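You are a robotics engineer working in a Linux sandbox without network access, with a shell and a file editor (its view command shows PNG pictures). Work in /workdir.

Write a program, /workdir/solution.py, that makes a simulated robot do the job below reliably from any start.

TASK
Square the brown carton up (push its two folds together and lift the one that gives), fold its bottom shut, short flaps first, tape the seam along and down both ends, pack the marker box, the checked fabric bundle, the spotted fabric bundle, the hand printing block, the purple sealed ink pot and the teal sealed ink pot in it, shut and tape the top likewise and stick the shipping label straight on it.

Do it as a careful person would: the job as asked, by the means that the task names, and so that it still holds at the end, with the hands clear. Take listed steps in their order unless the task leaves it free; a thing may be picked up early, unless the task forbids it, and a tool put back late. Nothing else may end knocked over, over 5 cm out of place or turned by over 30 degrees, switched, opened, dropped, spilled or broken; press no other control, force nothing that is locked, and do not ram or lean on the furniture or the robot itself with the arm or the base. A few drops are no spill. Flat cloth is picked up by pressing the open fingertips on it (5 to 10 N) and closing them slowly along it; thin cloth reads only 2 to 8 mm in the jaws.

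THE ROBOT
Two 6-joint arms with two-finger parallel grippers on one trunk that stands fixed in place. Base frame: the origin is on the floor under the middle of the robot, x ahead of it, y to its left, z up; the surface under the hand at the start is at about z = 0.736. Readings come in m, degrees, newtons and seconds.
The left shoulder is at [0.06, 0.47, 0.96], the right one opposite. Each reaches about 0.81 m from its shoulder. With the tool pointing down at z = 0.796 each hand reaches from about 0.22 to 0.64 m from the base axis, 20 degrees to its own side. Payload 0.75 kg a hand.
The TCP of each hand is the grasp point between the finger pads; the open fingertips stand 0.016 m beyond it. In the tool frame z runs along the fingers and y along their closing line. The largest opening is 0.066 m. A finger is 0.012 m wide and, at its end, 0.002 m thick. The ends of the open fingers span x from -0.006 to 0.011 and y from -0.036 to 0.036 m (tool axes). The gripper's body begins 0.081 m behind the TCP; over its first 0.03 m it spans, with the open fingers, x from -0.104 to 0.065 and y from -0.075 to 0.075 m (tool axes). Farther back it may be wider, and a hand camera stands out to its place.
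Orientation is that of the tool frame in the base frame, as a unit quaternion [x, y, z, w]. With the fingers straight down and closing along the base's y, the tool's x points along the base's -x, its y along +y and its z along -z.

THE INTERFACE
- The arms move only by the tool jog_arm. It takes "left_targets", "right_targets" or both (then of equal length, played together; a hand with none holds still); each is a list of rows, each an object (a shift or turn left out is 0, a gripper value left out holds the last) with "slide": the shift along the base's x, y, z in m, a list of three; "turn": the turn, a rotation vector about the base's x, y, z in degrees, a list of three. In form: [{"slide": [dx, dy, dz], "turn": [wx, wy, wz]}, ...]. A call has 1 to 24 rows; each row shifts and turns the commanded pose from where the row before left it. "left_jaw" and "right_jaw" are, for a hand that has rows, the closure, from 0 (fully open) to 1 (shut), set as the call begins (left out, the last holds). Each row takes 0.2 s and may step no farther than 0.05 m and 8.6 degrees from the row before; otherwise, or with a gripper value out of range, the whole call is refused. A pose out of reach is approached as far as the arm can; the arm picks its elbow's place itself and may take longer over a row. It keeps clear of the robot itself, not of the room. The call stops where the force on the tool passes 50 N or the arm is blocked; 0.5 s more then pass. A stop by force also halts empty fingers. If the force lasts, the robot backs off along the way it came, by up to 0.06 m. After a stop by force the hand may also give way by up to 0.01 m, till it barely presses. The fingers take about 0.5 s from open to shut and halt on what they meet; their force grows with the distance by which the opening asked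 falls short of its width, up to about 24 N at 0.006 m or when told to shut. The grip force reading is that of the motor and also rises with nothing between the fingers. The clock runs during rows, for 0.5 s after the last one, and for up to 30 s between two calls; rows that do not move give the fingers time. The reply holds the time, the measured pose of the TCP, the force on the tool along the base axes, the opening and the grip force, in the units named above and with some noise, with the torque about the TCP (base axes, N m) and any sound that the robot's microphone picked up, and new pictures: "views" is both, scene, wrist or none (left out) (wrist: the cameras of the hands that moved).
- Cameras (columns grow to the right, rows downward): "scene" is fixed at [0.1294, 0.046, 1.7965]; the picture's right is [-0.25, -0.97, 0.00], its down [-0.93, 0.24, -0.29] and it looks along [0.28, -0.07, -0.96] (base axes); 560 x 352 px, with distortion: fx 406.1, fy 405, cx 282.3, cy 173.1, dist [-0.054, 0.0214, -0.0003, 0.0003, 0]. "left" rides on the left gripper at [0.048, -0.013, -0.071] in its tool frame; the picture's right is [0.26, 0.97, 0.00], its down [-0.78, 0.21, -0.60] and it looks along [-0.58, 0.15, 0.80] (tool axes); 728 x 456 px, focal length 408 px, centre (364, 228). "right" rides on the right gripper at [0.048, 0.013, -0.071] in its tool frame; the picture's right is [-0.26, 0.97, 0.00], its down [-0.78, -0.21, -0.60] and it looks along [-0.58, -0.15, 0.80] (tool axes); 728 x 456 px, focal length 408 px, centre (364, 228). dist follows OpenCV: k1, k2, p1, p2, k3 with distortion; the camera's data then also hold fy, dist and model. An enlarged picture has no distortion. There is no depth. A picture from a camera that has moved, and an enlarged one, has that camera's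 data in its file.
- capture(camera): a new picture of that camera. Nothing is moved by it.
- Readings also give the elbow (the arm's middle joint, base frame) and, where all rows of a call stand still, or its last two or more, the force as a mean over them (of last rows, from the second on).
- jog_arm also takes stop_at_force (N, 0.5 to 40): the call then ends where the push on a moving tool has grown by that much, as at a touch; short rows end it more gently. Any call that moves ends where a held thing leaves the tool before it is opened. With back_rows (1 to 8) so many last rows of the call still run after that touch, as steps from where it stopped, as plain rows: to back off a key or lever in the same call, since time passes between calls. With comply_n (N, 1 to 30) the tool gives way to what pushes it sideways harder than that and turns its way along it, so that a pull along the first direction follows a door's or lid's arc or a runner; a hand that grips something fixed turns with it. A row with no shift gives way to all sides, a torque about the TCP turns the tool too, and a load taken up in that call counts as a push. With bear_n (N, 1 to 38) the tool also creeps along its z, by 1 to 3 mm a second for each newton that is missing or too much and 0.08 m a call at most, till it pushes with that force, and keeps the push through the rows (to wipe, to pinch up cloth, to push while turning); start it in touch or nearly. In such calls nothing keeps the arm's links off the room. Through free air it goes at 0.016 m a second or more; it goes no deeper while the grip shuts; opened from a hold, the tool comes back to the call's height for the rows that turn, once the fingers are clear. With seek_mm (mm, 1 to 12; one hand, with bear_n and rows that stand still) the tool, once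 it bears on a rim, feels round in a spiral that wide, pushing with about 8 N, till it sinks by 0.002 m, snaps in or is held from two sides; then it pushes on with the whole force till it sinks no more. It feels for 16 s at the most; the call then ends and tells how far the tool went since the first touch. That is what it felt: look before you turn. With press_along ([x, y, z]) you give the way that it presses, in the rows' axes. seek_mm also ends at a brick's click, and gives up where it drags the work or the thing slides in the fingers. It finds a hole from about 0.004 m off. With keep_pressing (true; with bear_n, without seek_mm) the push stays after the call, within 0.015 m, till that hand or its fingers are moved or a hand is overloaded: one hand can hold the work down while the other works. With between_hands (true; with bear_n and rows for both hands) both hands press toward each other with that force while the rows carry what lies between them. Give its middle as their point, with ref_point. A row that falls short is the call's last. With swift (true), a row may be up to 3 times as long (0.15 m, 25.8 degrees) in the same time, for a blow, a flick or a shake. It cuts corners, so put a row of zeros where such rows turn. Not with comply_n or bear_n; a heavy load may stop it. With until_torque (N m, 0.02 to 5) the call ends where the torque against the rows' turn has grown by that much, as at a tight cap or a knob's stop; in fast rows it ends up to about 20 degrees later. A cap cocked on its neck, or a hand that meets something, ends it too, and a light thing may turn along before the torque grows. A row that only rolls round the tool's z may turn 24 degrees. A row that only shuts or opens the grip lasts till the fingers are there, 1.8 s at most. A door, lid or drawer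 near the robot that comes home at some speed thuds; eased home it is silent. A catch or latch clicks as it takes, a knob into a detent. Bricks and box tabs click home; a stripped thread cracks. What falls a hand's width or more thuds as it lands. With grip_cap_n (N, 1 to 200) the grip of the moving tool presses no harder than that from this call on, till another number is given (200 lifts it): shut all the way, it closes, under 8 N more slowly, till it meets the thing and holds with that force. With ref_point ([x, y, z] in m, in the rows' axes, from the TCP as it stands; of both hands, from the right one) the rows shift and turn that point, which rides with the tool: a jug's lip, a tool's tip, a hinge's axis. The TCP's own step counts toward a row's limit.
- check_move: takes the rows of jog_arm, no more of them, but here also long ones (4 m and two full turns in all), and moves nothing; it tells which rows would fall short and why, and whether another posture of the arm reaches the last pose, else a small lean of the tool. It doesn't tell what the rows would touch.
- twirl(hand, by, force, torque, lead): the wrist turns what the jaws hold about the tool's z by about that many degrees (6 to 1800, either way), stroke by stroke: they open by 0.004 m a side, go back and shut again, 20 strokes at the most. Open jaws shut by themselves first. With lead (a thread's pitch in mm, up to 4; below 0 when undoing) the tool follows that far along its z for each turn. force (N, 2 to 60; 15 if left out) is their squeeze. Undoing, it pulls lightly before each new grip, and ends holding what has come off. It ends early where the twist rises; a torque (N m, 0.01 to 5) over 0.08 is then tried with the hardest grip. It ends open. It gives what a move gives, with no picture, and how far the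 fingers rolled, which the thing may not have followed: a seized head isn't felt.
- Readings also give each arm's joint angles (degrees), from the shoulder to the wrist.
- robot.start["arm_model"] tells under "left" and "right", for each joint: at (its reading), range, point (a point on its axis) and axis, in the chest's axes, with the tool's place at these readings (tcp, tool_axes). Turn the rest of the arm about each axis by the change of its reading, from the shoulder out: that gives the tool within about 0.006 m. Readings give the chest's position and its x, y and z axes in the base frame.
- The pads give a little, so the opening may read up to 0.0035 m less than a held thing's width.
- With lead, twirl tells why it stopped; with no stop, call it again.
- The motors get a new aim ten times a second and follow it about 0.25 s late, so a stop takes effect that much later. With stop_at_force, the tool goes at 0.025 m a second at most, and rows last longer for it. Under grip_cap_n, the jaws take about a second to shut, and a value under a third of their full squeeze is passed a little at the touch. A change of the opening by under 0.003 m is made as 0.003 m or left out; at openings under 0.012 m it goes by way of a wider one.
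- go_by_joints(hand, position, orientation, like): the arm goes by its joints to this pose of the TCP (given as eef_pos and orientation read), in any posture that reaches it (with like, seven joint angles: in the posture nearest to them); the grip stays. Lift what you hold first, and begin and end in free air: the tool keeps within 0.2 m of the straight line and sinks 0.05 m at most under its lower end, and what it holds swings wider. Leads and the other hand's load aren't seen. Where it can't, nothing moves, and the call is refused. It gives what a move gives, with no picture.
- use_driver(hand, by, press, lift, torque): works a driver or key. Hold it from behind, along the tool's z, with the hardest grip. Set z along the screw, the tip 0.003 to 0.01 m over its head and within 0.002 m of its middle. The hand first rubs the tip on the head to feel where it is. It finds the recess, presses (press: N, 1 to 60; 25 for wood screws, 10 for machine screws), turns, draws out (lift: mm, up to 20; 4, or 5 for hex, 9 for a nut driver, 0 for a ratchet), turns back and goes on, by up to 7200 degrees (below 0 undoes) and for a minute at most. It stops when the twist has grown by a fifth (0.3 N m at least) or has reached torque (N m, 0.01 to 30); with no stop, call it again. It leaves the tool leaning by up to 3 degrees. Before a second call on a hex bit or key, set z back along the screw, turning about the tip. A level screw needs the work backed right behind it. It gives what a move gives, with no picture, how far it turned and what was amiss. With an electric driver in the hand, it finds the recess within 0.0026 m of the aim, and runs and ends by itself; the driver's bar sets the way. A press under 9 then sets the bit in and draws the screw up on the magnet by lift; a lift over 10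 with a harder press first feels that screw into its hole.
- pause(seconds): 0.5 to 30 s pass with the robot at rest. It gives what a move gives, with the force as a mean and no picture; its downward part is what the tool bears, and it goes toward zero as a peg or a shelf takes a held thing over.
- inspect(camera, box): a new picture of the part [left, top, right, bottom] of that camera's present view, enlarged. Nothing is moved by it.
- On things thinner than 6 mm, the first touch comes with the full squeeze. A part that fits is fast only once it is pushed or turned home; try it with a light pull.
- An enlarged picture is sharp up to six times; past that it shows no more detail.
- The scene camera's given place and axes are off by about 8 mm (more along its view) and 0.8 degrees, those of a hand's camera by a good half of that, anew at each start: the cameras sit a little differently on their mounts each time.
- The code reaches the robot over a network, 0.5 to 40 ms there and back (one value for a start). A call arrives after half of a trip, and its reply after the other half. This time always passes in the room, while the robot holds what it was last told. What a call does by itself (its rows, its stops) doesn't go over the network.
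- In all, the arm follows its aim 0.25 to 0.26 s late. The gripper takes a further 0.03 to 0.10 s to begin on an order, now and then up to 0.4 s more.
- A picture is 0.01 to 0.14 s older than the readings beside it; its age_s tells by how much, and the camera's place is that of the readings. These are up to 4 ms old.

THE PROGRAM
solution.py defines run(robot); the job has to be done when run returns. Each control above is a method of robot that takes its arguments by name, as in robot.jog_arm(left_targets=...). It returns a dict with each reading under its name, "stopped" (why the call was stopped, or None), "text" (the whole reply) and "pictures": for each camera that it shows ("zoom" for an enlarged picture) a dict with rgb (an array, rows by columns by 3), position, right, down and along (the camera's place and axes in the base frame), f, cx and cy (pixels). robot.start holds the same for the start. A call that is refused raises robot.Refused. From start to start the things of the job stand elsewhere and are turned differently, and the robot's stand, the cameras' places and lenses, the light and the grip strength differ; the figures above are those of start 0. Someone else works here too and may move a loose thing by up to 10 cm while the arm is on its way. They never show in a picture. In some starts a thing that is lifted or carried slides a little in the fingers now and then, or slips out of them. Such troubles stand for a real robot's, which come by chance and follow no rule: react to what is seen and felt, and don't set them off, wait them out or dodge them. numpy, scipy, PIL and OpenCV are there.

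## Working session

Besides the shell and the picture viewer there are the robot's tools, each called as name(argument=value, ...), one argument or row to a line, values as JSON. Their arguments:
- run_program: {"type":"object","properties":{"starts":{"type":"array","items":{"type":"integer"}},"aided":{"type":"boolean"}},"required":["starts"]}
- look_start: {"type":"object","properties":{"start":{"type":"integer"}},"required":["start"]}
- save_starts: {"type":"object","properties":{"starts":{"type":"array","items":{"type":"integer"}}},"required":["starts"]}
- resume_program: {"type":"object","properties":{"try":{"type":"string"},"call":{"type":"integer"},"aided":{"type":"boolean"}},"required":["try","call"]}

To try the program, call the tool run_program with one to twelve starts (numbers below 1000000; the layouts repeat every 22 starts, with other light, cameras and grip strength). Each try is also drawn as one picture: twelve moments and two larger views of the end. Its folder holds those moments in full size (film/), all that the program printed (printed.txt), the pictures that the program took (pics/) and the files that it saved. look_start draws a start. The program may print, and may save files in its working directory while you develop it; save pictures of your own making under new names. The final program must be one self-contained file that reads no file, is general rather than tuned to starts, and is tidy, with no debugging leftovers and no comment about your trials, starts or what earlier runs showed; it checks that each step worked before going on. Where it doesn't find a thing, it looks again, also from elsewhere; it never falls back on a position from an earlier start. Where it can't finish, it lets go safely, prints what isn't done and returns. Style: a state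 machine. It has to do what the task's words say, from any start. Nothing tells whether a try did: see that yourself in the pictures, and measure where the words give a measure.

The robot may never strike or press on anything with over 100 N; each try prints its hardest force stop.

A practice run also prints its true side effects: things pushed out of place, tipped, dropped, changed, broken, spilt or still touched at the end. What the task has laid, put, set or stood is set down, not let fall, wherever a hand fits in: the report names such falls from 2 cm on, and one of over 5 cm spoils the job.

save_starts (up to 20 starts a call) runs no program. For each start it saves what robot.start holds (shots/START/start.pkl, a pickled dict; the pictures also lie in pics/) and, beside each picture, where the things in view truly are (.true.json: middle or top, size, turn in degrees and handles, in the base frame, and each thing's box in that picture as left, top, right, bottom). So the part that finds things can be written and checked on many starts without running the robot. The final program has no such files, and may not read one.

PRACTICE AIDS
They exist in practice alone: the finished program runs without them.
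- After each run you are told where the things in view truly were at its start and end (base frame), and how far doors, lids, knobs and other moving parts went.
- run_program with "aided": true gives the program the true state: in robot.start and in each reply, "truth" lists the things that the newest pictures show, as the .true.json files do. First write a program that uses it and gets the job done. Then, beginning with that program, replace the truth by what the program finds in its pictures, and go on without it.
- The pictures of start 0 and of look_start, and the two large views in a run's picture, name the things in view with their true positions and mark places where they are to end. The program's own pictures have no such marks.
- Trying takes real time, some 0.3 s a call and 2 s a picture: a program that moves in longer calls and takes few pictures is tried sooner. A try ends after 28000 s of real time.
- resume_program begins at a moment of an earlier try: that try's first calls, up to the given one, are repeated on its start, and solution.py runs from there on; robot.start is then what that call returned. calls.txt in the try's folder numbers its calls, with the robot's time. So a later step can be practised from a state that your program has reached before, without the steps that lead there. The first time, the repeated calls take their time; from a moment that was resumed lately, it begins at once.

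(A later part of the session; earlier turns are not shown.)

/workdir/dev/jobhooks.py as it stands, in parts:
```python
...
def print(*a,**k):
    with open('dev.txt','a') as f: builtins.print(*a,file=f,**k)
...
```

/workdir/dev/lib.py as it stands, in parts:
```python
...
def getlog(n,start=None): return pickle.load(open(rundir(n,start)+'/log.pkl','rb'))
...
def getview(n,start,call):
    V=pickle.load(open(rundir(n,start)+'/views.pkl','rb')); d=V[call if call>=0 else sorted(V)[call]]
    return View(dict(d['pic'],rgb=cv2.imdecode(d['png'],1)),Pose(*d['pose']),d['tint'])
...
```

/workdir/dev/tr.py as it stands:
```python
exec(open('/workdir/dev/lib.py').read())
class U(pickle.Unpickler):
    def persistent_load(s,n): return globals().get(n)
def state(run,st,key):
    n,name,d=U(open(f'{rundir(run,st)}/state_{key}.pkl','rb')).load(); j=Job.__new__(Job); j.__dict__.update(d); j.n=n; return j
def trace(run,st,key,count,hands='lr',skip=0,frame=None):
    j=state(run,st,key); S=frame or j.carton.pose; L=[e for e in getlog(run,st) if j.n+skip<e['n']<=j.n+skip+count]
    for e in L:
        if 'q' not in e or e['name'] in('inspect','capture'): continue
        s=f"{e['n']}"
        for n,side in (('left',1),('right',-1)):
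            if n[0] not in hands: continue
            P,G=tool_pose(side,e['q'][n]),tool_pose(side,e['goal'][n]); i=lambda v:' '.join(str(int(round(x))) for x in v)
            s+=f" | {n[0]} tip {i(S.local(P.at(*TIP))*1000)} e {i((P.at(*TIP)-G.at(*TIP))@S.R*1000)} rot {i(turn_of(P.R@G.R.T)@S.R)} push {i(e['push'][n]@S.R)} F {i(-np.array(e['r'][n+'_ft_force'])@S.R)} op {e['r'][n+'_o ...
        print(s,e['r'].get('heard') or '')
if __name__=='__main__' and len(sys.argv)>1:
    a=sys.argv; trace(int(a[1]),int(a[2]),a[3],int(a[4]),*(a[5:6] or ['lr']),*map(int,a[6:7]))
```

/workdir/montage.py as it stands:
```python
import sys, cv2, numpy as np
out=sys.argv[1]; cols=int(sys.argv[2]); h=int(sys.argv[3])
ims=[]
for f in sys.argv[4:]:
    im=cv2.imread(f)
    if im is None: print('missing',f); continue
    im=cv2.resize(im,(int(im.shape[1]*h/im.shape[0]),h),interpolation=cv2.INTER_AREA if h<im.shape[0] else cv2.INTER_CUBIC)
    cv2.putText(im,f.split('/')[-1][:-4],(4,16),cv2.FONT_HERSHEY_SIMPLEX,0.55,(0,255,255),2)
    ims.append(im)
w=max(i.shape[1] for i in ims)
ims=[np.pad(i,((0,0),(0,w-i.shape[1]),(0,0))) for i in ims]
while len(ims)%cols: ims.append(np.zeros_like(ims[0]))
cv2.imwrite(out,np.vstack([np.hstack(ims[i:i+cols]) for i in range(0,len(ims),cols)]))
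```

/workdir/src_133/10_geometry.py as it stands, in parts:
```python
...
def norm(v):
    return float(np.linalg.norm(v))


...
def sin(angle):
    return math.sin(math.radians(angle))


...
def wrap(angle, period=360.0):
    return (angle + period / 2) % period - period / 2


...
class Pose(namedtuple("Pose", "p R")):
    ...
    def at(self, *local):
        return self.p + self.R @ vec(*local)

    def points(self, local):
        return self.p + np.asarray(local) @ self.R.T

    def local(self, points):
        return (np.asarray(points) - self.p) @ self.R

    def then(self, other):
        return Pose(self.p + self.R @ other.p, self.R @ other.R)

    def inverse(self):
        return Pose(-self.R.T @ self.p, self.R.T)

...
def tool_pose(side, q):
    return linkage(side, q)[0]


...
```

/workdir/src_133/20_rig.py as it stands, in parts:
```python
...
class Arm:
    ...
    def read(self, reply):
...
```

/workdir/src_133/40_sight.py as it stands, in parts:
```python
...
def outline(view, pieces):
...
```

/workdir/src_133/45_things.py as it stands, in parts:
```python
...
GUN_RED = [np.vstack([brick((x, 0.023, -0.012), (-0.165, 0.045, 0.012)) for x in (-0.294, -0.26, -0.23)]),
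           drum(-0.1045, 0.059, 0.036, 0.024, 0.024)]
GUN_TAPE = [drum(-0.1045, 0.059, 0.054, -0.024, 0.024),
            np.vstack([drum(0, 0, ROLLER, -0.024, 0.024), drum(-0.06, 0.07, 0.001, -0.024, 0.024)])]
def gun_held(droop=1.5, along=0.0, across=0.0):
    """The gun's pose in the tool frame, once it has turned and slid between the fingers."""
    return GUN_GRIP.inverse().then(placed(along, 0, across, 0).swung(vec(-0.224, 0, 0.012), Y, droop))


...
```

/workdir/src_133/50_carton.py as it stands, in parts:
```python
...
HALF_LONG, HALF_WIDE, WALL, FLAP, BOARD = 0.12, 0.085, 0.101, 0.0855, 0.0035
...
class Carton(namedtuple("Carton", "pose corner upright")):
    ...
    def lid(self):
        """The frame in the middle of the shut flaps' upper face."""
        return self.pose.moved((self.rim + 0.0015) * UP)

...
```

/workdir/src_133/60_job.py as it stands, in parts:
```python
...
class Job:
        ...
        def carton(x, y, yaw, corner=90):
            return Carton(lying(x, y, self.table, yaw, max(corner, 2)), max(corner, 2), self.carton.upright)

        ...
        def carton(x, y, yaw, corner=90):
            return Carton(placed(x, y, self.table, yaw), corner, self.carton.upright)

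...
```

```bash
cd /workdir; grep -n "^HALF_LONG\|^BEARING\|HALF_WIDE =\|HALF_WIDE,.*=" src/*.py | head; cat > tmp/g6.py <<'E'
exec(open('/workdir/dev/cv.py').read())
import glob
for d in sorted(glob.glob('/workdir/runs/%s_start*'%sys.argv[1])):
  run,st=map(int,d.split('/')[-1].split('_start')); L=getlog(run,st)
  for f in sorted(glob.glob(d+'/state_tape_far_end*.pkl')):
    j=state(run,st,f.split('state_')[1][:-4]); lid=j.carton.lid; out=None
    dr=gun_held(0).inverse().then(j.gun_in_hand); dr=-np.degrees(np.arcsin(dr.R[2,0]))
    for e in L:
        if j.n<e['n']<=j.n+8 and e['name']=='jog_arm':
            T={t['name']:t for t in e['r'].get('truth') or []}; g,c=T.get('red tape gun'),T.get('brown carton')
            if norm(e['push']['right'])>1: break
            if not g or not c: continue
            G=tool_pose(-1,e['q']['right']).then(j.gun_in_hand)
            cy=wrap(c['yaw']-lid.yaw,90); h=wrap(g['yaw']-lid.yaw,90); cx=lid.local(c['centre'])[0]; cx-=np.sign(cx)*(HALF_WIDE+BOARD/2)
            m=lid.local(g['centre'])[0]; r=m+0.1415*sin(55)*sin(h)
            out=f"{st} fit droop {dr:4.1f} h {h-cy:4.0f} t {g['tilt']-90:3} mid {m*1000:3.0f} bel {lid.local(G.at(-0.1415,0.0505,-0.002))[0]*1000:3.0f} roller-seam {(r-cx+0.12*sin(cy))*1000:4.0f} grip {e['r']['right_grip_force']} zdir {(G.R[:,2]@lid.R)[0]:.0f}"
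    print(out)
E
python3 tmp/g6.py 133
```

```text
src/50_carton.py:7:HALF_LONG, HALF_WIDE, WALL, FLAP, BOARD = 0.12, 0.085, 0.101, 0.0855, 0.0035
20 fit droop -3.2 h   -3 t  -1 mid   6 bel   3 roller-seam   -0 grip 26.5 zdir -1
20 fit droop -3.7 h   -3 t  -2 mid   4 bel   2 roller-seam   -4 grip 26.6 zdir -1
21 fit droop -3.2 h   -4 t  -2 mid   7 bel   2 roller-seam    1 grip 28.7 zdir -1
21 fit droop  1.6 h   -2 t  -1 mid   4 bel   2 roller-seam   -1 grip 28.7 zdir -1
22 fit droop -1.8 h   -4 t  -1 mid   7 bel   2 roller-seam    2 grip 27.0 zdir -1
22 fit droop -1.1 h   -5 t  -2 mid   7 bel   2 roller-seam   -8 grip 27.3 zdir -1
23 fit droop -2.7 h   -3 t   0 mid   3 bel   2 roller-seam   -1 grip 32.5 zdir -1
23 fit droop  1.1 h   -1 t   0 mid   0 bel   2 roller-seam   -6 grip 32.9 zdir -1
24 fit droop -1.8 h   -5 t  -2 mid   2 bel   2 roller-seam   -4 grip 33.1 zdir -1
24 fit droop -2.1 h   -4 t  -2 mid   1 bel   2 roller-seam   -7 grip 32.8 zdir -1
25 fit droop  2.6 h   -2 t   1 mid  -3 bel   2 roller-seam    3 grip 33.1 zdir -1
25 fit droop  1.5 h    0 t   0 mid  -3 bel   2 roller-seam   -6 grip 33.3 zdir -1
29 fit droop -3.4 h   -4 t  -2 mid   7 bel   2 roller-seam   -0 grip 32.9 zdir -1
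29 fit droop  0.4 h   -4 t  -2 mid   8 bel   3 roller-seam   -4 grip 33.5 zdir -1
32 fit droop  2.5 h  -10 t  -4 mid   3 bel   2 roller-seam  -12 grip 33.2 zdir -1
33 fit droop -1.7 h   -6 t  -2 mid   2 bel   2 roller-seam   -7 grip 33.0 zdir -1
33 fit droop -2.1 h   -5 t  -3 mid   2 bel   1 roller-seam  -11 grip 33.1 zdir -1
33 fit droop  0.6 h   -7 t  -4 mid   1 bel   1 roller-seam  -18 grip 33.4 zdir -1
33 fit droop  0.3 h   -7 t  -4 mid   2 bel   2 roller-seam  -14 grip 32.7 zdir -1
33 fit droop  0.6 h   -8 t  -4 mid   1 bel   2 roller-seam  -18 grip 32.9 zdir -1
35 fit droop  1.9 h   -2 t   1 mid  -5 bel   1 roller-seam   -6 grip 32.0 zdir -1
35 fit droop  1.2 h   -2 t  -1 mid  -2 bel   2 roller-seam   -5 grip 31.9 zdir -1
37 fit droop -1.9 h   -6 t  -2 mid   7 bel   2 roller-seam   -0 grip 32.7 zdir -1
37 fit droop -1.3 h   -4 t  -2 mid   7 bel   2 roller-seam   -3 grip 32.8 zdir -1
40 fit droop -1.6 h   -4 t  -1 mid   5 bel   2 roller-seam   -2 grip 26.3 zdir -1
40 fit droop  2.9 h   -2 t   1 mid  -3 bel   0 roller-seam   -9 grip 27.3 zdir -1
```

```bash
cd /workdir; cat dev/cv.py; cat tmp/gd.py; grep -H "red 0\|gun err" runs/133_start*/dev.txt | sed 's/runs.133_start//; s/.dev.txt//' | paste - - | head -40; cat src/40_sight.py
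```

```text
exec(open('/workdir/dev/tr.py').read().replace("__name__=='__main__'","False"))
def hand_parts(op,skip=0.0):
    P={}
    for s in (1,-1):
        pts=[]
        for d in (skip,0.06,0.065,0.09):
            w,t=np.interp(d,[0,0.065],[0.006,0.027]),np.interp(d,[0,0.06],[0.002,0.027])
            pts+=[(0.0025*(1-d/0.09)+x,s*(op/2+y),d) for x in (-w,w) for y in (0,t)]
        P['f+' if s>0 else 'f-']=pts
    P['rail']=brick((-0.018,-0.075,0.09),(0.018,0.075,0.114)); P['cam']=brick((0.03,-0.026,0.086),(0.064,0.026,0.108))
    P['block']=[(x,y,d) for x,d in ((-0.106,0.112),(-0.115,0.133),(-0.075,0.152),(-0.03,0.125),(-0.03,0.15)) for y in (-0.024,0.024)]
    P['wrist']=brick((-0.038,-0.032,0.114),(0.03,0.032,0.24))
    return {k:np.array(v,float)*vec(1,1,-1)+TIP*UP for k,v in P.items()}
_c=np.array([heading(a) for a in range(0,360,3)]); _r=np.random.default_rng(0).normal(size=(500,3))
DIRS=np.vstack([_c,_c[:,[2,0,1]],_c[:,[1,2,0]],_r/np.linalg.norm(_r,axis=1)[:,None]])
def cgap(A,B,R=np.eye(3)):
    U=DIRS@R.T; return ((A@U.T).min(0)-(B@U.T).max(0)).max()
def carton_parts(c,folds):
    P={}
    for n,f,a in zip('LRBF',c.flaps,folds):
        ax=lambda a:np.column_stack([f.axis,f.outward(a),np.cross(f.axis,f.outward(a))])
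        if a is not None: P[n]=(f.sheet(a,FLAP),ax(a))
        P[n+'w']=(f.sheet(0,-c.pose.local(f.hinge)[2]),ax(0))
    return P
def worst(pose,op,parts,skip=0.02,ignore=()):
    H={k:pose.points(v) for k,v in hand_parts(op,skip).items()}; best=(9,'')
    for n,(B,R) in parts.items():
        U=DIRS@R.T; m=(B@U.T).max(0)
        for k,A in H.items():
            if k+n in ignore or k[0]+n in ignore: continue
            g=((A@U.T).min(0)-m).max()
            if g<best[0]: best=(g,k+n)
    return best
def w(*a,**k): g,n=worst(*a,**k); return f'{g*1000:.0f}{n}'
exec(open('/workdir/dev/cv.py').read())
for x in sys.argv[1:]:
    run,st,a,b=map(int,x.split('_')); print('--',x)
    for e in getlog(run,st):
        if a<=e['n']<=b and 'q' in e:
            P=tool_pose(-1,e['q']['right']); r=e['r']; G=P.then(gun_held()); t=[t for t in r.get('truth') or [] if t['name']=='red tape gun']
            if 'right_opening' not in r and not t: continue
            print(e['n'],e['name'][:5],len(e['kw'].get('right_targets',[])),'t',round(r.get('clock',0)),e['q']['right'].round().astype(int),'g',(G.R[2]*-1).round(1),'op',r.get('right_opening'),r.get('right_grip_force'),t and ((G.local(t[0]['centre'])-(-0.1415,0.0505,-0.002))*1000).round().astype(int),t and t[0]['tilt'],round(math.degrees(math.acos(G.R[2,2]))),r.get('heard') or '',(r.get('stopped') or '')[11:18])
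20:   red 0.32	20:   gun err [-1.  2. -6.] 83
20:   red 0.32	20:   gun err [-1.  3. -6.] 83
21:   red 0.3	21:   gun err [ 4.  0. -6.] 82
21:   red 0.46	21:   gun err [ 3.  2. -3.] 88
22:   red 0.23	22:   gun err [ 3.  3. -5.] 82
22:   red 0.22	22:   gun err [ 3.  3. -6.] 83
23:   red 0.36	23:   gun err [-2. -1. -1.] 82
23:   red 0.48	23:   gun err [-1.  2.  1.] 88
24:   red 0.27	24:   gun err [ 3. -3.  4.] 83
24:   red 0.28	24:   gun err [ 3. -2.  4.] 82
25:   red 0.16	25:   gun err [ 2.  3. -1.] 90
25:   red 0.24	25:   gun err [ 2.  3. -1.] 88
29:   red 0.32	29:   gun err [-1.  1. -2.] 81
29:   red 0.33	29:   gun err [-2.  2. -4.] 85
32:   red 0.31	32:   gun err [ 0. -2. -5.] 88
33:   red 0.34	33:   gun err [3. 6. 8.] 82
33:   red 0.37	33:   gun err [4. 4. 7.] 82
33:   red 0.36	33:   gun err [0. 5. 9.] 83
33:   red 0.33	33:   gun err [2. 5. 7.] 82
33:   red 0.33	33:   gun err [1. 6. 8.] 82
35:   red 0.23	35:   gun err [-1.  3. 10.] 89
35:   red 0.32	35:   gun err [-1.  3.  8.] 88
37:   red 0.04	37:   red 0.19
37:   gun err [ 3. -1. -1.] 83	37:   red 0.2
37:   gun err [ 3. -1. -2.] 82	40:   red 0.27
40:   gun err [0. 1. 1.] 83	40:   red 0.34
40:   gun err [-1.  3.  6.] 91	


# ------------------------------------------------------------------- sight
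# A thing is a list of convex pieces and a set of colours. It is found by moving its outline about until that
# covers as much of its colours, and as little of the table, as it can.

TABLE = 0.736


def brick(low, high):
    return np.array(list(itertools.product(*zip(low, high))), float)


def drum(x, y, radius, low, high):
    return np.array([vec(x, y, z) + radius * heading(a) for a in range(0, 360, 15) for z in (low, high)])


def outline(view, pieces):
    mask = np.zeros(view.rgb.shape[:2], np.uint8)
    for piece in pieces:
        ahead = piece[view.pose.local(piece)[:, 2] > 0.01]
        if len(ahead):
            cv2.fillConvexPoly(mask, cv2.convexHull(np.int32(np.clip(view.project(ahead), -4000, 4000) * 16)), 1, shift=4)
    return mask


def fit(views, colours, shape, guess, steps, stiffness=0.0, doubt=0.0):
    """The numbers, near a guess, for which `shape` gives the pieces that fit the views best; `stiffness` is the
    cost of a step from the guess, and `doubt` that of each pixel covered."""
    evidence = [view.evidence(colours) - doubt for view in views]
    guess, steps = vec(*guess), vec(*steps)

    def misfit(change):
        pieces = shape(*(guess + change * steps))
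        covered = sum(float(np.vdot(e, outline(view, pieces))) for view, e in zip(views, evidence))
        return stiffness * change @ change - covered

    change = np.zeros(len(guess))
    for size in (1, -0.6, 0.25):
        simplex = np.vstack([change, change + size * np.eye(len(guess))])
        change = optimize.minimize(misfit, change, method="Nelder-Mead",
                                   options={"initial_simplex": simplex, "xatol": 0.02, "fatol": 5}).x
    return guess + change * steps


def share(view, colours, region):
    """How much of a region of a view shows these colours."""
    return float(view.painted(*colours)[region > 0].sum() / max(np.count_nonzero(region), 1))


def blobs(view, colours, height, size, count=8):
    """The places at a height where patches of these colours and of about this size show, the clearest first."""
    cell = size / 12
    grid = np.stack(np.meshgrid(np.arange(0.1, 0.95, cell), np.arange(-0.85, 0.85, cell), [height]), -1)[:, :, 0]
    columns, rows = np.float32(view.project(grid)).transpose(2, 0, 1)
    plan = cv2.remap(np.float32(view.painted(*colours)), columns, rows, cv2.INTER_LINEAR)
    patch = cv2.GaussianBlur(plan, (0, 0), 3.5) - cv2.GaussianBlur(plan, (0, 0), 8)
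    peaks = (patch == cv2.dilate(patch, np.ones((9, 9)))) & (patch > 0.08)
    return grid[peaks][np.argsort(-patch[peaks])[:count]]


def table_tint(views):
    """How the table's top looks to a camera: it is the least red of the large things there."""
    grid = np.array([(x, y, TABLE) for x in np.arange(0.36, 0.8, 0.01) for y in np.arange(-0.65, 0.5, 0.01)])
    samples = []
    for view in views:
        pixels = view.project(grid)
        columns, rows = np.int32(pixels[view.shows(pixels)]).T
        samples.append(view.shades[rows, columns])
    samples = np.vstack(samples)
    samples = samples[samples[:, 2] > np.percentile(samples[:, 2], 75) - 0.6]
    tint = np.median(samples[samples[:, 0] < np.percentile(samples[:, 0], 35)], axis=0)
    for _ in range(5):
        tint = np.median(samples[np.linalg.norm(samples[:, :2] - tint[:2], axis=1) < 0.06], axis=0)
    return tint


def table_edge(view, height):
    """The near edge of the table, as a pose on it whose x points across the table."""
    grid = np.stack(np.meshgrid(np.arange(0.1, 0.55, 0.003), np.arange(-0.55, 0.55, 0.01), [0]), -1)[:, :, 0]
    top, options = np.float32(view.painted("table") * np.exp(2 * view.shades[..., 2])), []
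    for yaw in np.arange(-20, 20, 0.5):
        columns, rows = np.float32(view.project(placed(0, 0, height, yaw).points(grid))).transpose(2, 0, 1)
        profile = cv2.remap(top, columns, rows, cv2.INTER_LINEAR).mean(0)
        rise = np.convolve(profile, [1, 1, 1, 1, 0, -1, -1, -1, -1], "valid")
        options.append((rise.max(), grid[0, rise.argmax() + 4, 0], yaw))
    _, distance, yaw = max(options)
    return Pose(distance * heading(yaw) + height * UP, rot(UP, yaw))


class Thing:
    """A loose thing. Its pieces are given about its foot, with x along it; `pose` is where it was last seen."""

    def __init__(self, name, colours, pieces, patch, period, patch_at=(0, 0)):
        self.name, self.colours, self.pieces = name, colours, pieces
        self.patch, self.patch_at, self.period = patch, vec(*patch_at, 0), period
        self.low, self.high = np.vstack(pieces).min(0), np.vstack(pieces).max(0)
        self.middle, self.pose = (self.low + self.high) / 2, None

    def at(self, pose):
        return [pose.points(piece) for piece in self.pieces]

    def likeness(self, view, pose):
        """Near 1 where the outline is full of the thing's colours, and neither they nor paper lie round it."""
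        inside = outline(view, self.at(pose))
        wide = [np.vstack([piece + 0.018 * heading(a) for a in range(0, 360, 60)]) for piece in self.at(pose)]
        own = share(view, self.colours, inside)
        return min(2 * own, 0.8 + 0.2 * own) - 1.5 * share(view, (*self.colours, "white"), outline(view, wide) > inside)

    def refine(self, views, pose):
        x, y, yaw = fit(views, self.colours, lambda x, y, yaw: self.at(placed(x, y, pose.p[2], yaw)),
                        (*pose.p[:2], pose.yaw), (0.008, 0.008, 10))
        return placed(x, y, pose.p[2], wrap(yaw, self.period))

    def search(self, view, height, near=None):
        """The pose, with its origin at a height, where the view shows the thing, or None."""
        options, evidence = [], view.evidence(self.colours)
        for spot in blobs(view, self.colours, height + self.high[2], self.patch):
            if near is None or norm(level(spot - near)) < 0.3:
                turns = [placed(*spot[:2], height, yaw) for yaw in range(0, self.period, 15)]
                turns = [pose.moved(-pose.R @ self.patch_at) for pose in turns]
                pose = max(turns, key=lambda pose: np.vdot(evidence, outline(view, self.at(pose))))
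                options.append(self.refine([view], pose))
        best = max(options, key=lambda pose: self.likeness(view, pose), default=None)
        return best if best and self.likeness(view, best) > 0.4 else None
```

```bash
cd /workdir; cat dev/tr.py | head -50; cat tmp/v1.py; grep -n "== .* tape_near_end" runs/133_start{20,21,25,32,33,37}/dev.txt | sed 's/runs.//'
```

```text
exec(open('/workdir/dev/lib.py').read())
class U(pickle.Unpickler):
    def persistent_load(s,n): return globals().get(n)
def state(run,st,key):
    n,name,d=U(open(f'{rundir(run,st)}/state_{key}.pkl','rb')).load(); j=Job.__new__(Job); j.__dict__.update(d); j.n=n; return j
def trace(run,st,key,count,hands='lr',skip=0,frame=None):
    j=state(run,st,key); S=frame or j.carton.pose; L=[e for e in getlog(run,st) if j.n+skip<e['n']<=j.n+skip+count]
    for e in L:
        if 'q' not in e or e['name'] in('inspect','capture'): continue
        s=f"{e['n']}"
        for n,side in (('left',1),('right',-1)):
            if n[0] not in hands: continue
            P,G=tool_pose(side,e['q'][n]),tool_pose(side,e['goal'][n]); i=lambda v:' '.join(str(int(round(x))) for x in v)
            s+=f" | {n[0]} tip {i(S.local(P.at(*TIP))*1000)} e {i((P.at(*TIP)-G.at(*TIP))@S.R*1000)} rot {i(turn_of(P.R@G.R.T)@S.R)} push {i(e['push'][n]@S.R)} F {i(-np.array(e['r'][n+'_ft_force'])@S.R)} op {e['r'][n+'_opening']*1000:.1f}"
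        print(s,e['r'].get('heard') or '')
if __name__=='__main__' and len(sys.argv)>1:
    a=sys.argv; trace(int(a[1]),int(a[2]),a[3],int(a[4]),*(a[5:6] or ['lr']),*map(int,a[6:7]))
exec(open('/workdir/dev/cv.py').read())
fs=[]
for x in sys.argv[3:]:
    run,st,n=map(int,x.split('_')); V=pickle.load(open(f'/workdir/runs/{run}_start{st}/views.pkl','rb')); n=min(k for k in V if k>=n)
    cv2.imwrite(f'/workdir/tmp/v_{st}_{n}.png',getview(run,st,n).rgb[:,:,::-1]); fs.append(f'/workdir/tmp/v_{st}_{n}.png')
import os; os.system(f'python3 /workdir/montage.py /workdir/tmp/m.png {sys.argv[1]} {sys.argv[2]} '+' '.join(fs))
133_start20/dev.txt:32:== 207 tape_near_end t=310 k=0.70
133_start20/dev.txt:137:== 659 tape_near_end1 t=991 k=0.57
133_start21/dev.txt:32:== 220 tape_near_end t=318 k=0.62
133_start21/dev.txt:132:== 650 tape_near_end1 t=956 k=0.59
133_start25/dev.txt:32:== 217 tape_near_end t=315 k=0.63
133_start25/dev.txt:154:== 712 tape_near_end1 t=1066 k=0.64
133_start32/dev.txt:32:== 210 tape_near_end t=314 k=0.75
133_start33/dev.txt:32:== 216 tape_near_end t=313 k=0.73
133_start33/dev.txt:140:== 664 tape_near_end1 t=972 k=0.67
133_start33/dev.txt:174:== 804 tape_near_end2 t=1162 k=0.67
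133_start33/dev.txt:193:== 912 tape_near_end3 t=1307 k=0.67
133_start33/dev.txt:212:== 1018 tape_near_end4 t=1452 k=0.67
133_start37/dev.txt:48:== 282 tape_near_end t=398 k=0.71
133_start37/dev.txt:153:== 725 tape_near_end1 t=1065 k=0.72
```

```bash
cd /workdir; cat src/20_rig.py
```

```text
# ----------------------------------------------------------------- cameras

# Colours are log(red / green) and log(blue / green), less the same of the table's top.
PALETTE = {"table": (0, 0), "grey": (0.13, 0.1), "card": (0.34, -0.2), "tape": (0.55, -0.8), "red": (1.1, 0),
           "blue": (-0.47, 0.58), "teal": (-0.5, 0.16), "purple": (0.38, 0.62), "pink": (0.42, 0.25),
           "green": (-0.3, -0.3), "lilac": (0.22, 0.35)}


class View:
    """A picture, the pose of its camera (axes: right, down, along) and how the table looks to that camera."""

    def __init__(self, picture, pose, tint=None):
        self.rgb, self.pose, self.tint = picture["rgb"], pose, tint
        self.f = vec(picture["f"], picture.get("fy") or picture["f"])
        self.centre = vec(picture["cx"], picture["cy"]) - 0.5
        self.dist = picture.get("dist")

    def project(self, points):
        d = self.pose.local(points)
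        xy = d[..., :2] / np.maximum(d[..., 2:], 1e-3)
        if self.dist is not None:
            r2 = (xy ** 2).sum(-1, keepdims=True)
            xy = xy * (1 + r2 * (self.dist[0] + r2 * self.dist[1]))
        return self.centre + self.f * xy

    def rays(self, pixels):
        xy = (np.asarray(pixels, float) - self.centre) / self.f
        if self.dist is not None:
            r2 = (xy ** 2).sum(-1, keepdims=True)
            xy = xy / (1 + r2 * (self.dist[0] + r2 * self.dist[1]))
        return np.concatenate([xy, np.ones_like(xy[..., :1])], -1) @ self.pose.R.T

    def at_height(self, pixels, z):
        rays = self.rays(pixels)
        return self.pose.p + rays * ((z - self.pose.p[2]) / rays[..., 2:])

    def shows(self, pixels, border=2):
        rows, columns = self.rgb.shape[:2]
        return ((pixels >= border) & (pixels <= vec(columns, rows) - 1 - border)).all(-1)

    @cached_property
    def shades(self):
        """Each pixel's two colour numbers and its log brightness."""
        red, green, blue = cv2.split(np.log(cv2.GaussianBlur(np.float32(self.rgb), (0, 0), 0.8) + 4))
        return np.dstack([red - green, blue - green, green])

    def shades_at(self, points):
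        columns, rows = np.int32(np.clip(self.project(points), 0, vec(*self.rgb.shape[1::-1]) - 1)).T
        return self.shades[rows, columns]

    @cached_property
    def colours(self):
        shades = self.shades - self.tint
        nearest = np.argmin([((shades[..., :2] - colour) ** 2).sum(-1) for colour in PALETTE.values()], axis=0)
        colours = {name: nearest == index for index, name in enumerate(PALETTE)}
        colours["table"] &= shades[..., 2] > -0.8
        paper = np.uint8(colours["grey"] & (shades[..., 2] > 0))
        colours["white"] = cv2.morphologyEx(paper, cv2.MORPH_CLOSE, np.ones((7, 7), np.uint8)) > 0
        return colours

    def painted(self, *names):
        return np.any([self.colours[name] for name in names], axis=0)

    def evidence(self, colours):
        return np.float32(self.painted(*colours)) - np.float32(self.painted("table"))


def stated_pose(picture):
    u, _, vt = np.linalg.svd(np.column_stack([picture["right"], picture["down"], picture["along"]]))
    return Pose(np.array(picture["position"], float), u @ vt)


def scene_camera(stated, error):
    return Pose(stated.p + error[:3], turned(error[3:]) @ stated.R)


def hand_camera(side, q, stated, error):
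    """Where a hand's camera truly is; `error` holds the joints' zero errors and the shift and turn of its mount."""
    on_tool = tool_pose(side, q).inverse().then(stated)
    return tool_pose(side, q + error[:6]).then(Pose(on_tool.p + error[6:9], turned(error[9:]) @ on_tool.R))


# -------------------------------------------------------------------- arms

class Arm:
    """One arm: its readings, corrected to true poses, and what it has been told."""

    SAG = vec(0, 0.22, -0.17, 0, 0, 0), vec(0, 0.146, 0.162, 0.69, 0.16, 0.66)
    FRICTION = vec(0.1, 0.2, 0.16, 0.1, 0.2, 0.19), vec(0, 0.083, 0.079, 0.2, 0.064, 0)
    STIFFNESS = vec(73, 220, 260, 57, 100, 9.5)

    def __init__(self, name, side):
        self.name, self.side = name, side
        self.error = np.zeros(12)
        self.push_point, self.jaw = TIP, WIDE
        self.reading = self.read_q = self.opening = self.tint = self.table = None
        self.aim = self.goal_q = self.push = self.twist = self.trim = self.strain = self.driven = None

    def read(self, reply):
        name = self.name
        self.reading = Pose(np.array(reply[name + "_eef_pos"], float),
                            Rotation.from_quat(reply[name + "_orientation"]).as_matrix())
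        coarse = np.delete(reply[name + "_joint angles"], 2)
        fine = joints_for(self.side, self.reading, coarse)[0]
        self.read_q = fine if abs(coarse[4]) > 8 else np.r_[fine[:3], coarse[3:]]
        self.opening = reply[name + "_opening"]

    @property
    def q(self):
        return self.read_q + self.error[:6]

    @property
    def pose(self):
        return tool_pose(self.side, self.q)

    @property
    def goal(self):
        return tool_pose(self.side, self.goal_q)

    @property
    def holds(self):
        return self.jaw == SHUT and self.opening > 0.0012

    def rest(self):
        """Take note that the robot now aims at the pose where the arm stands."""
        self.aim, self.goal_q = self.reading, self.q
        self.strain = np.zeros(6)
        self.relax()

    def relax(self, push=(0, 0, 0)):
        """From the next move on, press with nothing but the given force."""
        self.push, self.twist, self.trim, self.driven = vec(*push), np.zeros(3), np.zeros(6), np.zeros(6)

    def correct(self, gain):
        """Trim the aim by what the joints now miss their goal."""
        miss = self.goal_q - self.q
        wanting = np.abs(miss) > vec(0.06, 0.08, 0.08, 0.25, 0.2, 0.4)
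        self.trim = np.clip(self.trim + gain * miss * wanting, -3, 3)
        self.driven = np.where(wanting, np.sign(miss), self.driven)

    def levers(self, q):
        tool, axes, points = linkage(self.side, q)
        return np.cross(axes, tool.at(*self.push_point) - points)

    def lag(self):
        return self.goal.at(*self.push_point) - self.pose.at(*self.push_point)

    def give(self, direction):
        """How far the hand yields along a direction for each newton."""
        return float(((self.levers(self.goal_q) @ direction) ** 2 / self.STIFFNESS).sum())

    def aims(self, track):
        """The poses to command so that the joints follow a track in spite of sag, friction and the push wanted."""
        torques = self.levers(track[-1]) @ self.push + linkage(self.side, track[-1])[1] @ self.twist
        strains = np.linspace(self.strain, self.trim + np.degrees(torques / self.STIFFNESS), len(track) + 1)
        aims = []
        for q, strain in zip(track, strains[1:]):
            self.driven = np.clip(self.driven + (q - self.goal_q) / 0.1, -1, 1)
            self.goal_q, self.strain = q, strain
            load = weight_torques(self.side, q)
            lead = (self.FRICTION[0] + self.FRICTION[1] * np.abs(load)) * self.driven - self.SAG[0] - self.SAG[1] * load
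            aims.append(tool_pose(self.side, q - self.error[:6] + lead + strain))
        return aims

    def row_to(self, aim):
        row = {"slide": (aim.p - self.aim.p).tolist(), "turn": turn_of(aim.R @ self.aim.R.T).tolist()}
        self.aim = aim
        return row


def steps_between(a, b, slide, turn):
    return math.ceil(max(norm(b.p - a.p) / slide, norm(turn_of(b.R @ a.R.T)) / turn, 1e-9))


def subdivided(paths, slide, turn):
    """Paths of equal length, given from their starts, in steps that are small enough and keep time."""
    steps = {arm: [] for arm in paths}
    for leg in range(1, len(next(iter(paths.values())))):
        count = max(steps_between(path[leg - 1], path[leg], slide, turn) for path in paths.values())
        for arm, path in paths.items():
            steps[arm] += [path[leg - 1].toward(path[leg], step / count) for step in range(1, count + 1)]
    return steps


def evened(tracks, most=7):
    """Joint tracks of equal length, given from their starts, with more steps where a joint would turn fast."""
    jumps = np.max([np.abs(np.diff(track, axis=0)).max(1) for track in tracks.values()], axis=0)
    return {arm: [q for a, b, jump in zip(track, track[1:], jumps) for q in np.linspace(a, b, int(jump / most) + 2)[1:]]
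            for arm, track in tracks.items()}


class Rig:
    """The robot, moved and seen in true coordinates."""

    ROW_TIME, MAX_ROWS, MAX_SLIDE, MAX_TURN = 0.2, 24, 0.049, 8.5

    def __init__(self, robot):
        self.robot = robot
        self.left, self.right = self.arms = Arm("left", 1), Arm("right", -1)
        self.scene_error, self.scene_tint = np.zeros(6), None
        self.scene_picture = robot.start["pictures"]["scene"]
        self.reply, self.sounds = None, Counter()
        self.note(robot.start)
        for arm in self.arms:
            arm.rest()

    def note(self, reply):
        self.sounds.update((reply.get("heard") or "").split(", "))
        if "left_eef_pos" in reply:
            self.reply = reply
            for arm in self.arms:
                arm.read(reply)

    def call(self, control, **arguments):
        try:
            reply = getattr(self.robot, control)(**arguments)
        except self.robot.Refused as refusal:
            raise Trouble(f"{control} was refused: {refusal}") from refusal
        self.note(reply)
        return reply

    def drive(self, arms, control, **arguments):
        """A call that moves arms. If it fails, they are left aiming at where they stand; after a stop, both are."""
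        try:
            reply = self.call(control, **arguments)
            if reply["stopped"]:
                arms = self.arms
                raise Trouble(reply["stopped"])
            if "out of reach" in reply["text"]:
                raise Trouble("a pose was out of reach")
        except Trouble:
            for arm in arms:
                arm.rest()
            raise

    def go_by_joints(self, arm, q):
        """Go to a posture through free air; afterwards the robot's aim is known exactly."""
        arm.aim = arm.aims([q])[0]
        self.drive([arm], "go_by_joints", hand=arm.name, position=arm.aim.p.tolist(), like=np.insert(q, 2, 0).tolist(),
                   orientation=Rotation.from_matrix(arm.aim.R).as_quat().tolist())

    def cross(self, arm, track, **options):
        """Play a joint track in free air; where the wrist passes through straight, only going by joints works."""
        track = np.vstack([arm.goal_q, track])
        bend = track[:, 4] * np.sign(track[-1, 4])
        if bend.min() < 0:
            before = max(np.flatnonzero(bend < -12), default=0)
            after = min(np.flatnonzero(bend > 12), default=len(track) - 1)
            self.play({arm: track[:before + 1]}, **options)
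            self.go_by_joints(arm, track[after])
            track = track[after:]
        self.play({arm: track}, **options)

    def play(self, tracks, jaws=None, **options):
        """Play joint tracks of equal length, a row for each entry; `jaws` gives openings."""
        for arm in tracks.keys() & (jaws or {}):
            arm.jaw, options[arm.name + "_jaw"] = jaws[arm], 1 - jaws[arm] / WIDE
        aims = subdivided({arm: [arm.aim] + arm.aims(track) for arm, track in tracks.items()},
                          self.MAX_SLIDE, self.MAX_TURN)
        length = len(next(iter(aims.values())))
        for part in np.array_split(np.arange(length), math.ceil(length / self.MAX_ROWS)):
            rows = {arm.name + "_targets": [arm.row_to(aims[arm][i]) for i in part] for arm in tracks}
            self.drive(tracks, "jog_arm", **rows, **options)

    def pace(self, speed):
        """The shift and the turn of a row at a speed."""
        return speed * self.ROW_TIME, float(np.clip(speed * self.ROW_TIME * 230, 2, 7))

    def move(self, paths, speed=0.15, **options):
        """Take each hand straight to a pose, or through a list of poses; all hands keep step."""
        paths = {arm: [arm.goal] + ([path] if isinstance(path, Pose) else list(path)) for arm, path in paths.items()}
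        tracks = {arm: [arm.goal_q] for arm in paths}
        for arm, poses in subdivided(paths, *self.pace(speed)).items():
            for pose in poses:
                q, margin = joints_for(arm.side, pose, tracks[arm][-1])
                if margin < 0:
                    raise Trouble(f"the {arm.name} hand cannot reach {np.round(pose.p, 2)}")
                tracks[arm].append(q)
        self.play(evened(tracks), **options)

    def swing(self, postures, speed=0.2, **options):
        """Take each arm to a posture by even turns of its joints."""
        rows = 1
        for arm, q in postures.items():
            if (q < JOINT_RANGE[:, 0]).any() or (q > JOINT_RANGE[:, 1]).any() or q[2] < 20:
                raise Trouble(f"the {arm.name} arm cannot take the posture {np.round(q)}")
            if q[4] * arm.goal_q[4] < 0:
                straight = arm.goal_q + (q - arm.goal_q) * arm.goal_q[4] / (arm.goal_q[4] - q[4])
                bent = vec(0, 0, 0, 0, math.copysign(12, q[4]), 0)
                self.swing({arm: straight - bent}, speed, **options)
                self.go_by_joints(arm, straight + bent)
            way = {arm: [tool_pose(arm.side, q) for q in np.linspace(arm.goal_q, q, 3)]}
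            rows = max(rows, len(subdivided(way, *self.pace(speed))[arm]), math.ceil(np.abs(q - arm.goal_q).max() / 8))
        self.play({arm: np.linspace(arm.goal_q, q, rows + 1)[1:] for arm, q in postures.items()}, **options)

    def hold(self, *arms, rows=1, **options):
        self.play({arm: [arm.goal_q] * rows for arm in arms}, **options)

    def grip(self, openings, **options):
        self.hold(*openings, rows=3, jaws=openings, **options)

    def settle(self, *arms, within=0.0012, tries=3, gain=0.85):
        """Trim the aim of hands that stand in free air until they are where they were sent."""
        for _ in range(tries):
            off = [arm for arm in arms if norm(arm.lag()) > within]
            if not off:
                return
            for arm in off:
                arm.correct(gain)
            self.hold(*off)

    def view_of(self, picture, arm=None):
        stated = stated_pose(picture)
        if arm is None:
            return View(picture, scene_camera(stated, self.scene_error), self.scene_tint)
        return View(picture, hand_camera(arm.side, arm.read_q, stated, arm.error), arm.tint)

    def look(self, arm):
        return self.view_of(self.call("capture", camera=arm.name)["pictures"][arm.name], arm)

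    def enlarge(self, centre, radius):
        """The scene camera's picture of what lies within a radius of a point, as the robot gives it."""
        whole = self.view_of(self.scene_picture)
        size = vec(*whole.rgb.shape[1::-1])
        half = np.minimum(whole.f[0] * radius / norm(centre - whole.pose.p) * size / size[1], size / 2)
        middle = np.clip(whole.project(centre), half, size - half)
        box = [int(round(v)) for v in (*(middle - half), *(middle + half))]
        return self.call("inspect", camera="scene", box=box)["pictures"]["zoom"]

    def overlook(self, centre, radius):
        return self.view_of(self.enlarge(centre, radius))
```

```bash
cd /workdir; cat > tmp/g7.py <<'E'
exec(open('/workdir/dev/cv.py').read())
fs=[]
for st,n in ((20,207),(21,220),(21,650),(25,217),(32,210),(33,804),(37,282),(24,215)):
    V=pickle.load(open(f'/workdir/runs/133_start{st}/views.pkl','rb')); k=max(k for k in V if k<=n and V[k]['cam']=='right'); v=getview(133,st,k)
    e=[e for e in getlog(133,st) if e['n']==k][0]; P=tool_pose(-1,e['q']['right']); im=v.rgb.copy()
    for d,col in ((1.5,(0,255,255)),(-6.5,(0,255,0))):
        cv2.drawContours(im,cv2.findContours(outline(v,[P.then(gun_held(d)).points(p) for p in GUN_RED+GUN_TAPE]),1,2)[0],-1,col,1)
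    t=[t for t in e['r']['truth'] if 'gun' in t['name']]; print(st,k,t and t[0]['tilt'])
    cv2.imwrite(f'/workdir/tmp/v_{st}_{n}.png',im[:,:,::-1]); fs.append(f'/workdir/tmp/v_{st}_{n}.png')
import os; os.system(f'python3 /workdir/montage.py /workdir/tmp/m.png 3 300 '+' '.join(fs))
E
python3 tmp/g7.py; python3 tmp/gd.py 133_20_202_212 133_32_205_215 | cut -c1-150
```

```text
20 206 4
21 219 5
21 649 2
25 216 3
32 209 1
33 803 4
37 281 5
-- 133_20_202_212
202 jog_a 3 t 300 [ 20  21 145  29 -30 -10] g [ 0.  0. -1.] op 0.045 0.0 [  8   1 -17] 0 2  
203 jog_a 10 t 303 [ 20  26 144  25 -35  -6] g [ 0. -0. -1.] op 0.045 0.0 [8 2 3] 6 1  
204 jog_a 3 t 304 [ 20  26 144  25 -35  -6] g [ 0. -0. -1.] op 0.022 27.2 [8 2 3] 6 0  
205 jog_a 6 t 306 [ 20  15 146  34 -25 -16] g [ 0.  0. -1.] op 0.022 26.4 [7 2 2] 4 2  
206 captu 0 t 0 [ 20  15 146  34 -25 -16] g [ 0.  0. -1.] op None None [7 2 3] 4 2  
207 jog_a 16 t 310 [ 20 -18 131  35 -24 -17] g [-0.7 -0.3 -0.7] op 0.022 26.9 [ 6  3 -2] 51 45  
208 jog_a 10 t 312 [ 22  -4 106  34 -12  26] g [-0.4 -0.9 -0.4] op 0.022 26.5 [ 4  3 -3] 70 68  
209 go_by 0 t 314 [ 22  -4 106  31  12  29] g [-0.1 -0.8 -0.6] op 0.022 27.2 [ 5  4 -1] 56 55  
210 jog_a 13 t 317 [23 16 70 26 42 93] g [ 0.7 -0.7 -0.1] op 0.022 27.4 [ 3  5 -3] 82 86  
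211 jog_a 12 t 320 [ 25  36  36  20  69 152] g [ 1.  0. -0.] op 0.022 27.5 [ 0  2 -4] 83 89  
212 inspe 0 t 0 [ 25  36  36  20  69 152] g [ 1.  0. -0.] op None None [ 0  2 -4] 83 89  
-- 133_32_205_215
205 jog_a 3 t 304 [ 29  22 144  51 -33 -16] g [ 0.  0. -1.] op 0.0449 0.0 [  3   4 -18] 0 1  
206 jog_a 10 t 306 [ 29  27 143  46 -36  -9] g [ 0. -0. -1.] op 0.0449 0.1 [1 3 1] 0 1  
207 jog_a 3 t 308 [ 29  27 143  45 -37  -9] g [ 0. -0. -1.] op 0.0227 32.8 [2 8 1] 0 1  
208 jog_a 6 t 310 [ 29  16 145  58 -29 -25] g [ 0.  0. -1.] op 0.0227 33.3 [2 8 1] 1 2  
209 captu 0 t 0 [ 29  16 145  58 -29 -25] g [ 0.  0. -1.] op None None [2 8 1] 1 2  
210 jog_a 15 t 314 [ 29 -18 131  59 -29 -25] g [-0.5 -0.5 -0.7] op 0.0227 33.1 [-1  8 -4] 47 46  
211 jog_a 12 t 316 [ 28  -3 103  49 -12  29] g [-0.1 -1.  -0.2] op 0.0227 32.6 [-3  3 -7] 82 79  
212 go_by 0 t 318 [ 28  -2 103  49  12  29] g [ 0.1 -0.9 -0.3] op 0.0227 33.1 [ 0  4 -7] 73 71  
213 jog_a 23 t 323 [ 26  33  41  20  66 153] g [ 1.  0. -0.] op 0.0225 32.6 [-1 -2 -7] 88 89  
214 inspe 0 t 0 [ 26  33  41  20  66 153] g [ 1.  0. -0.] op None None [-1 -2 -7] 88 89  
215 captu 0 t 0 [ 26  33  41  20  66 153] g [ 1.  0. -0.] op None None [-1 -2 -7] 88 89  Traceback (most recent call last):
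  File "/workdir/tmp/g7.py", line 4, in <module>
    V=pickle.load(open(f'/workdir/runs/133_start{st}/views.pkl','rb')); k=max(k for k in V if k<=n and V[k]['cam']=='right'); v=getview(133,st,k)
                                                                          ~~~^^^^^^^^^^^^^^^^^^^^^^^^^^^^^^^^^^^^^^^^^^^^^^^
ValueError: max() iterable argument is empty
```

View /workdir/tmp/m.png

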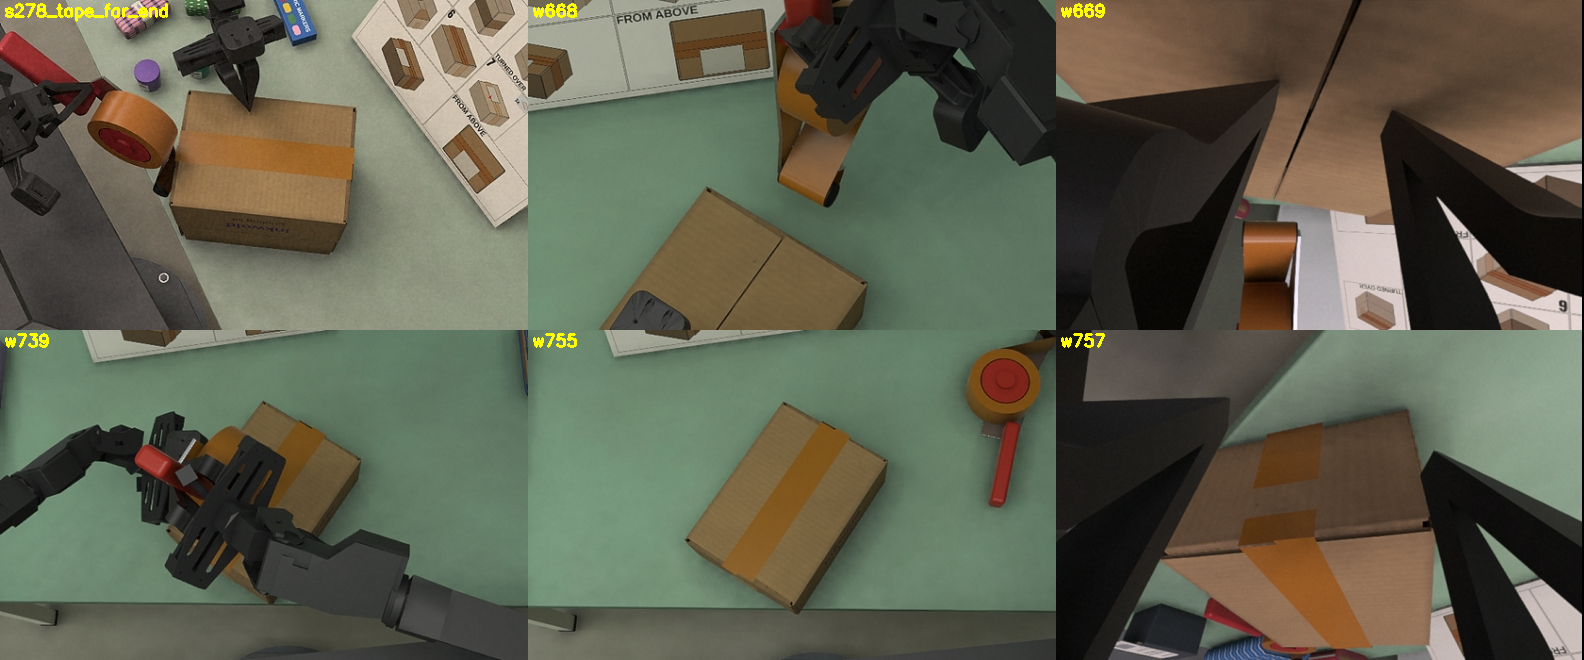

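```bash
cd /workdir; sed -i 's/,(37,282),(24,215))/)/' tmp/g7.py; python3 tmp/g7.py >/dev/null
```

```text
(no output)
```

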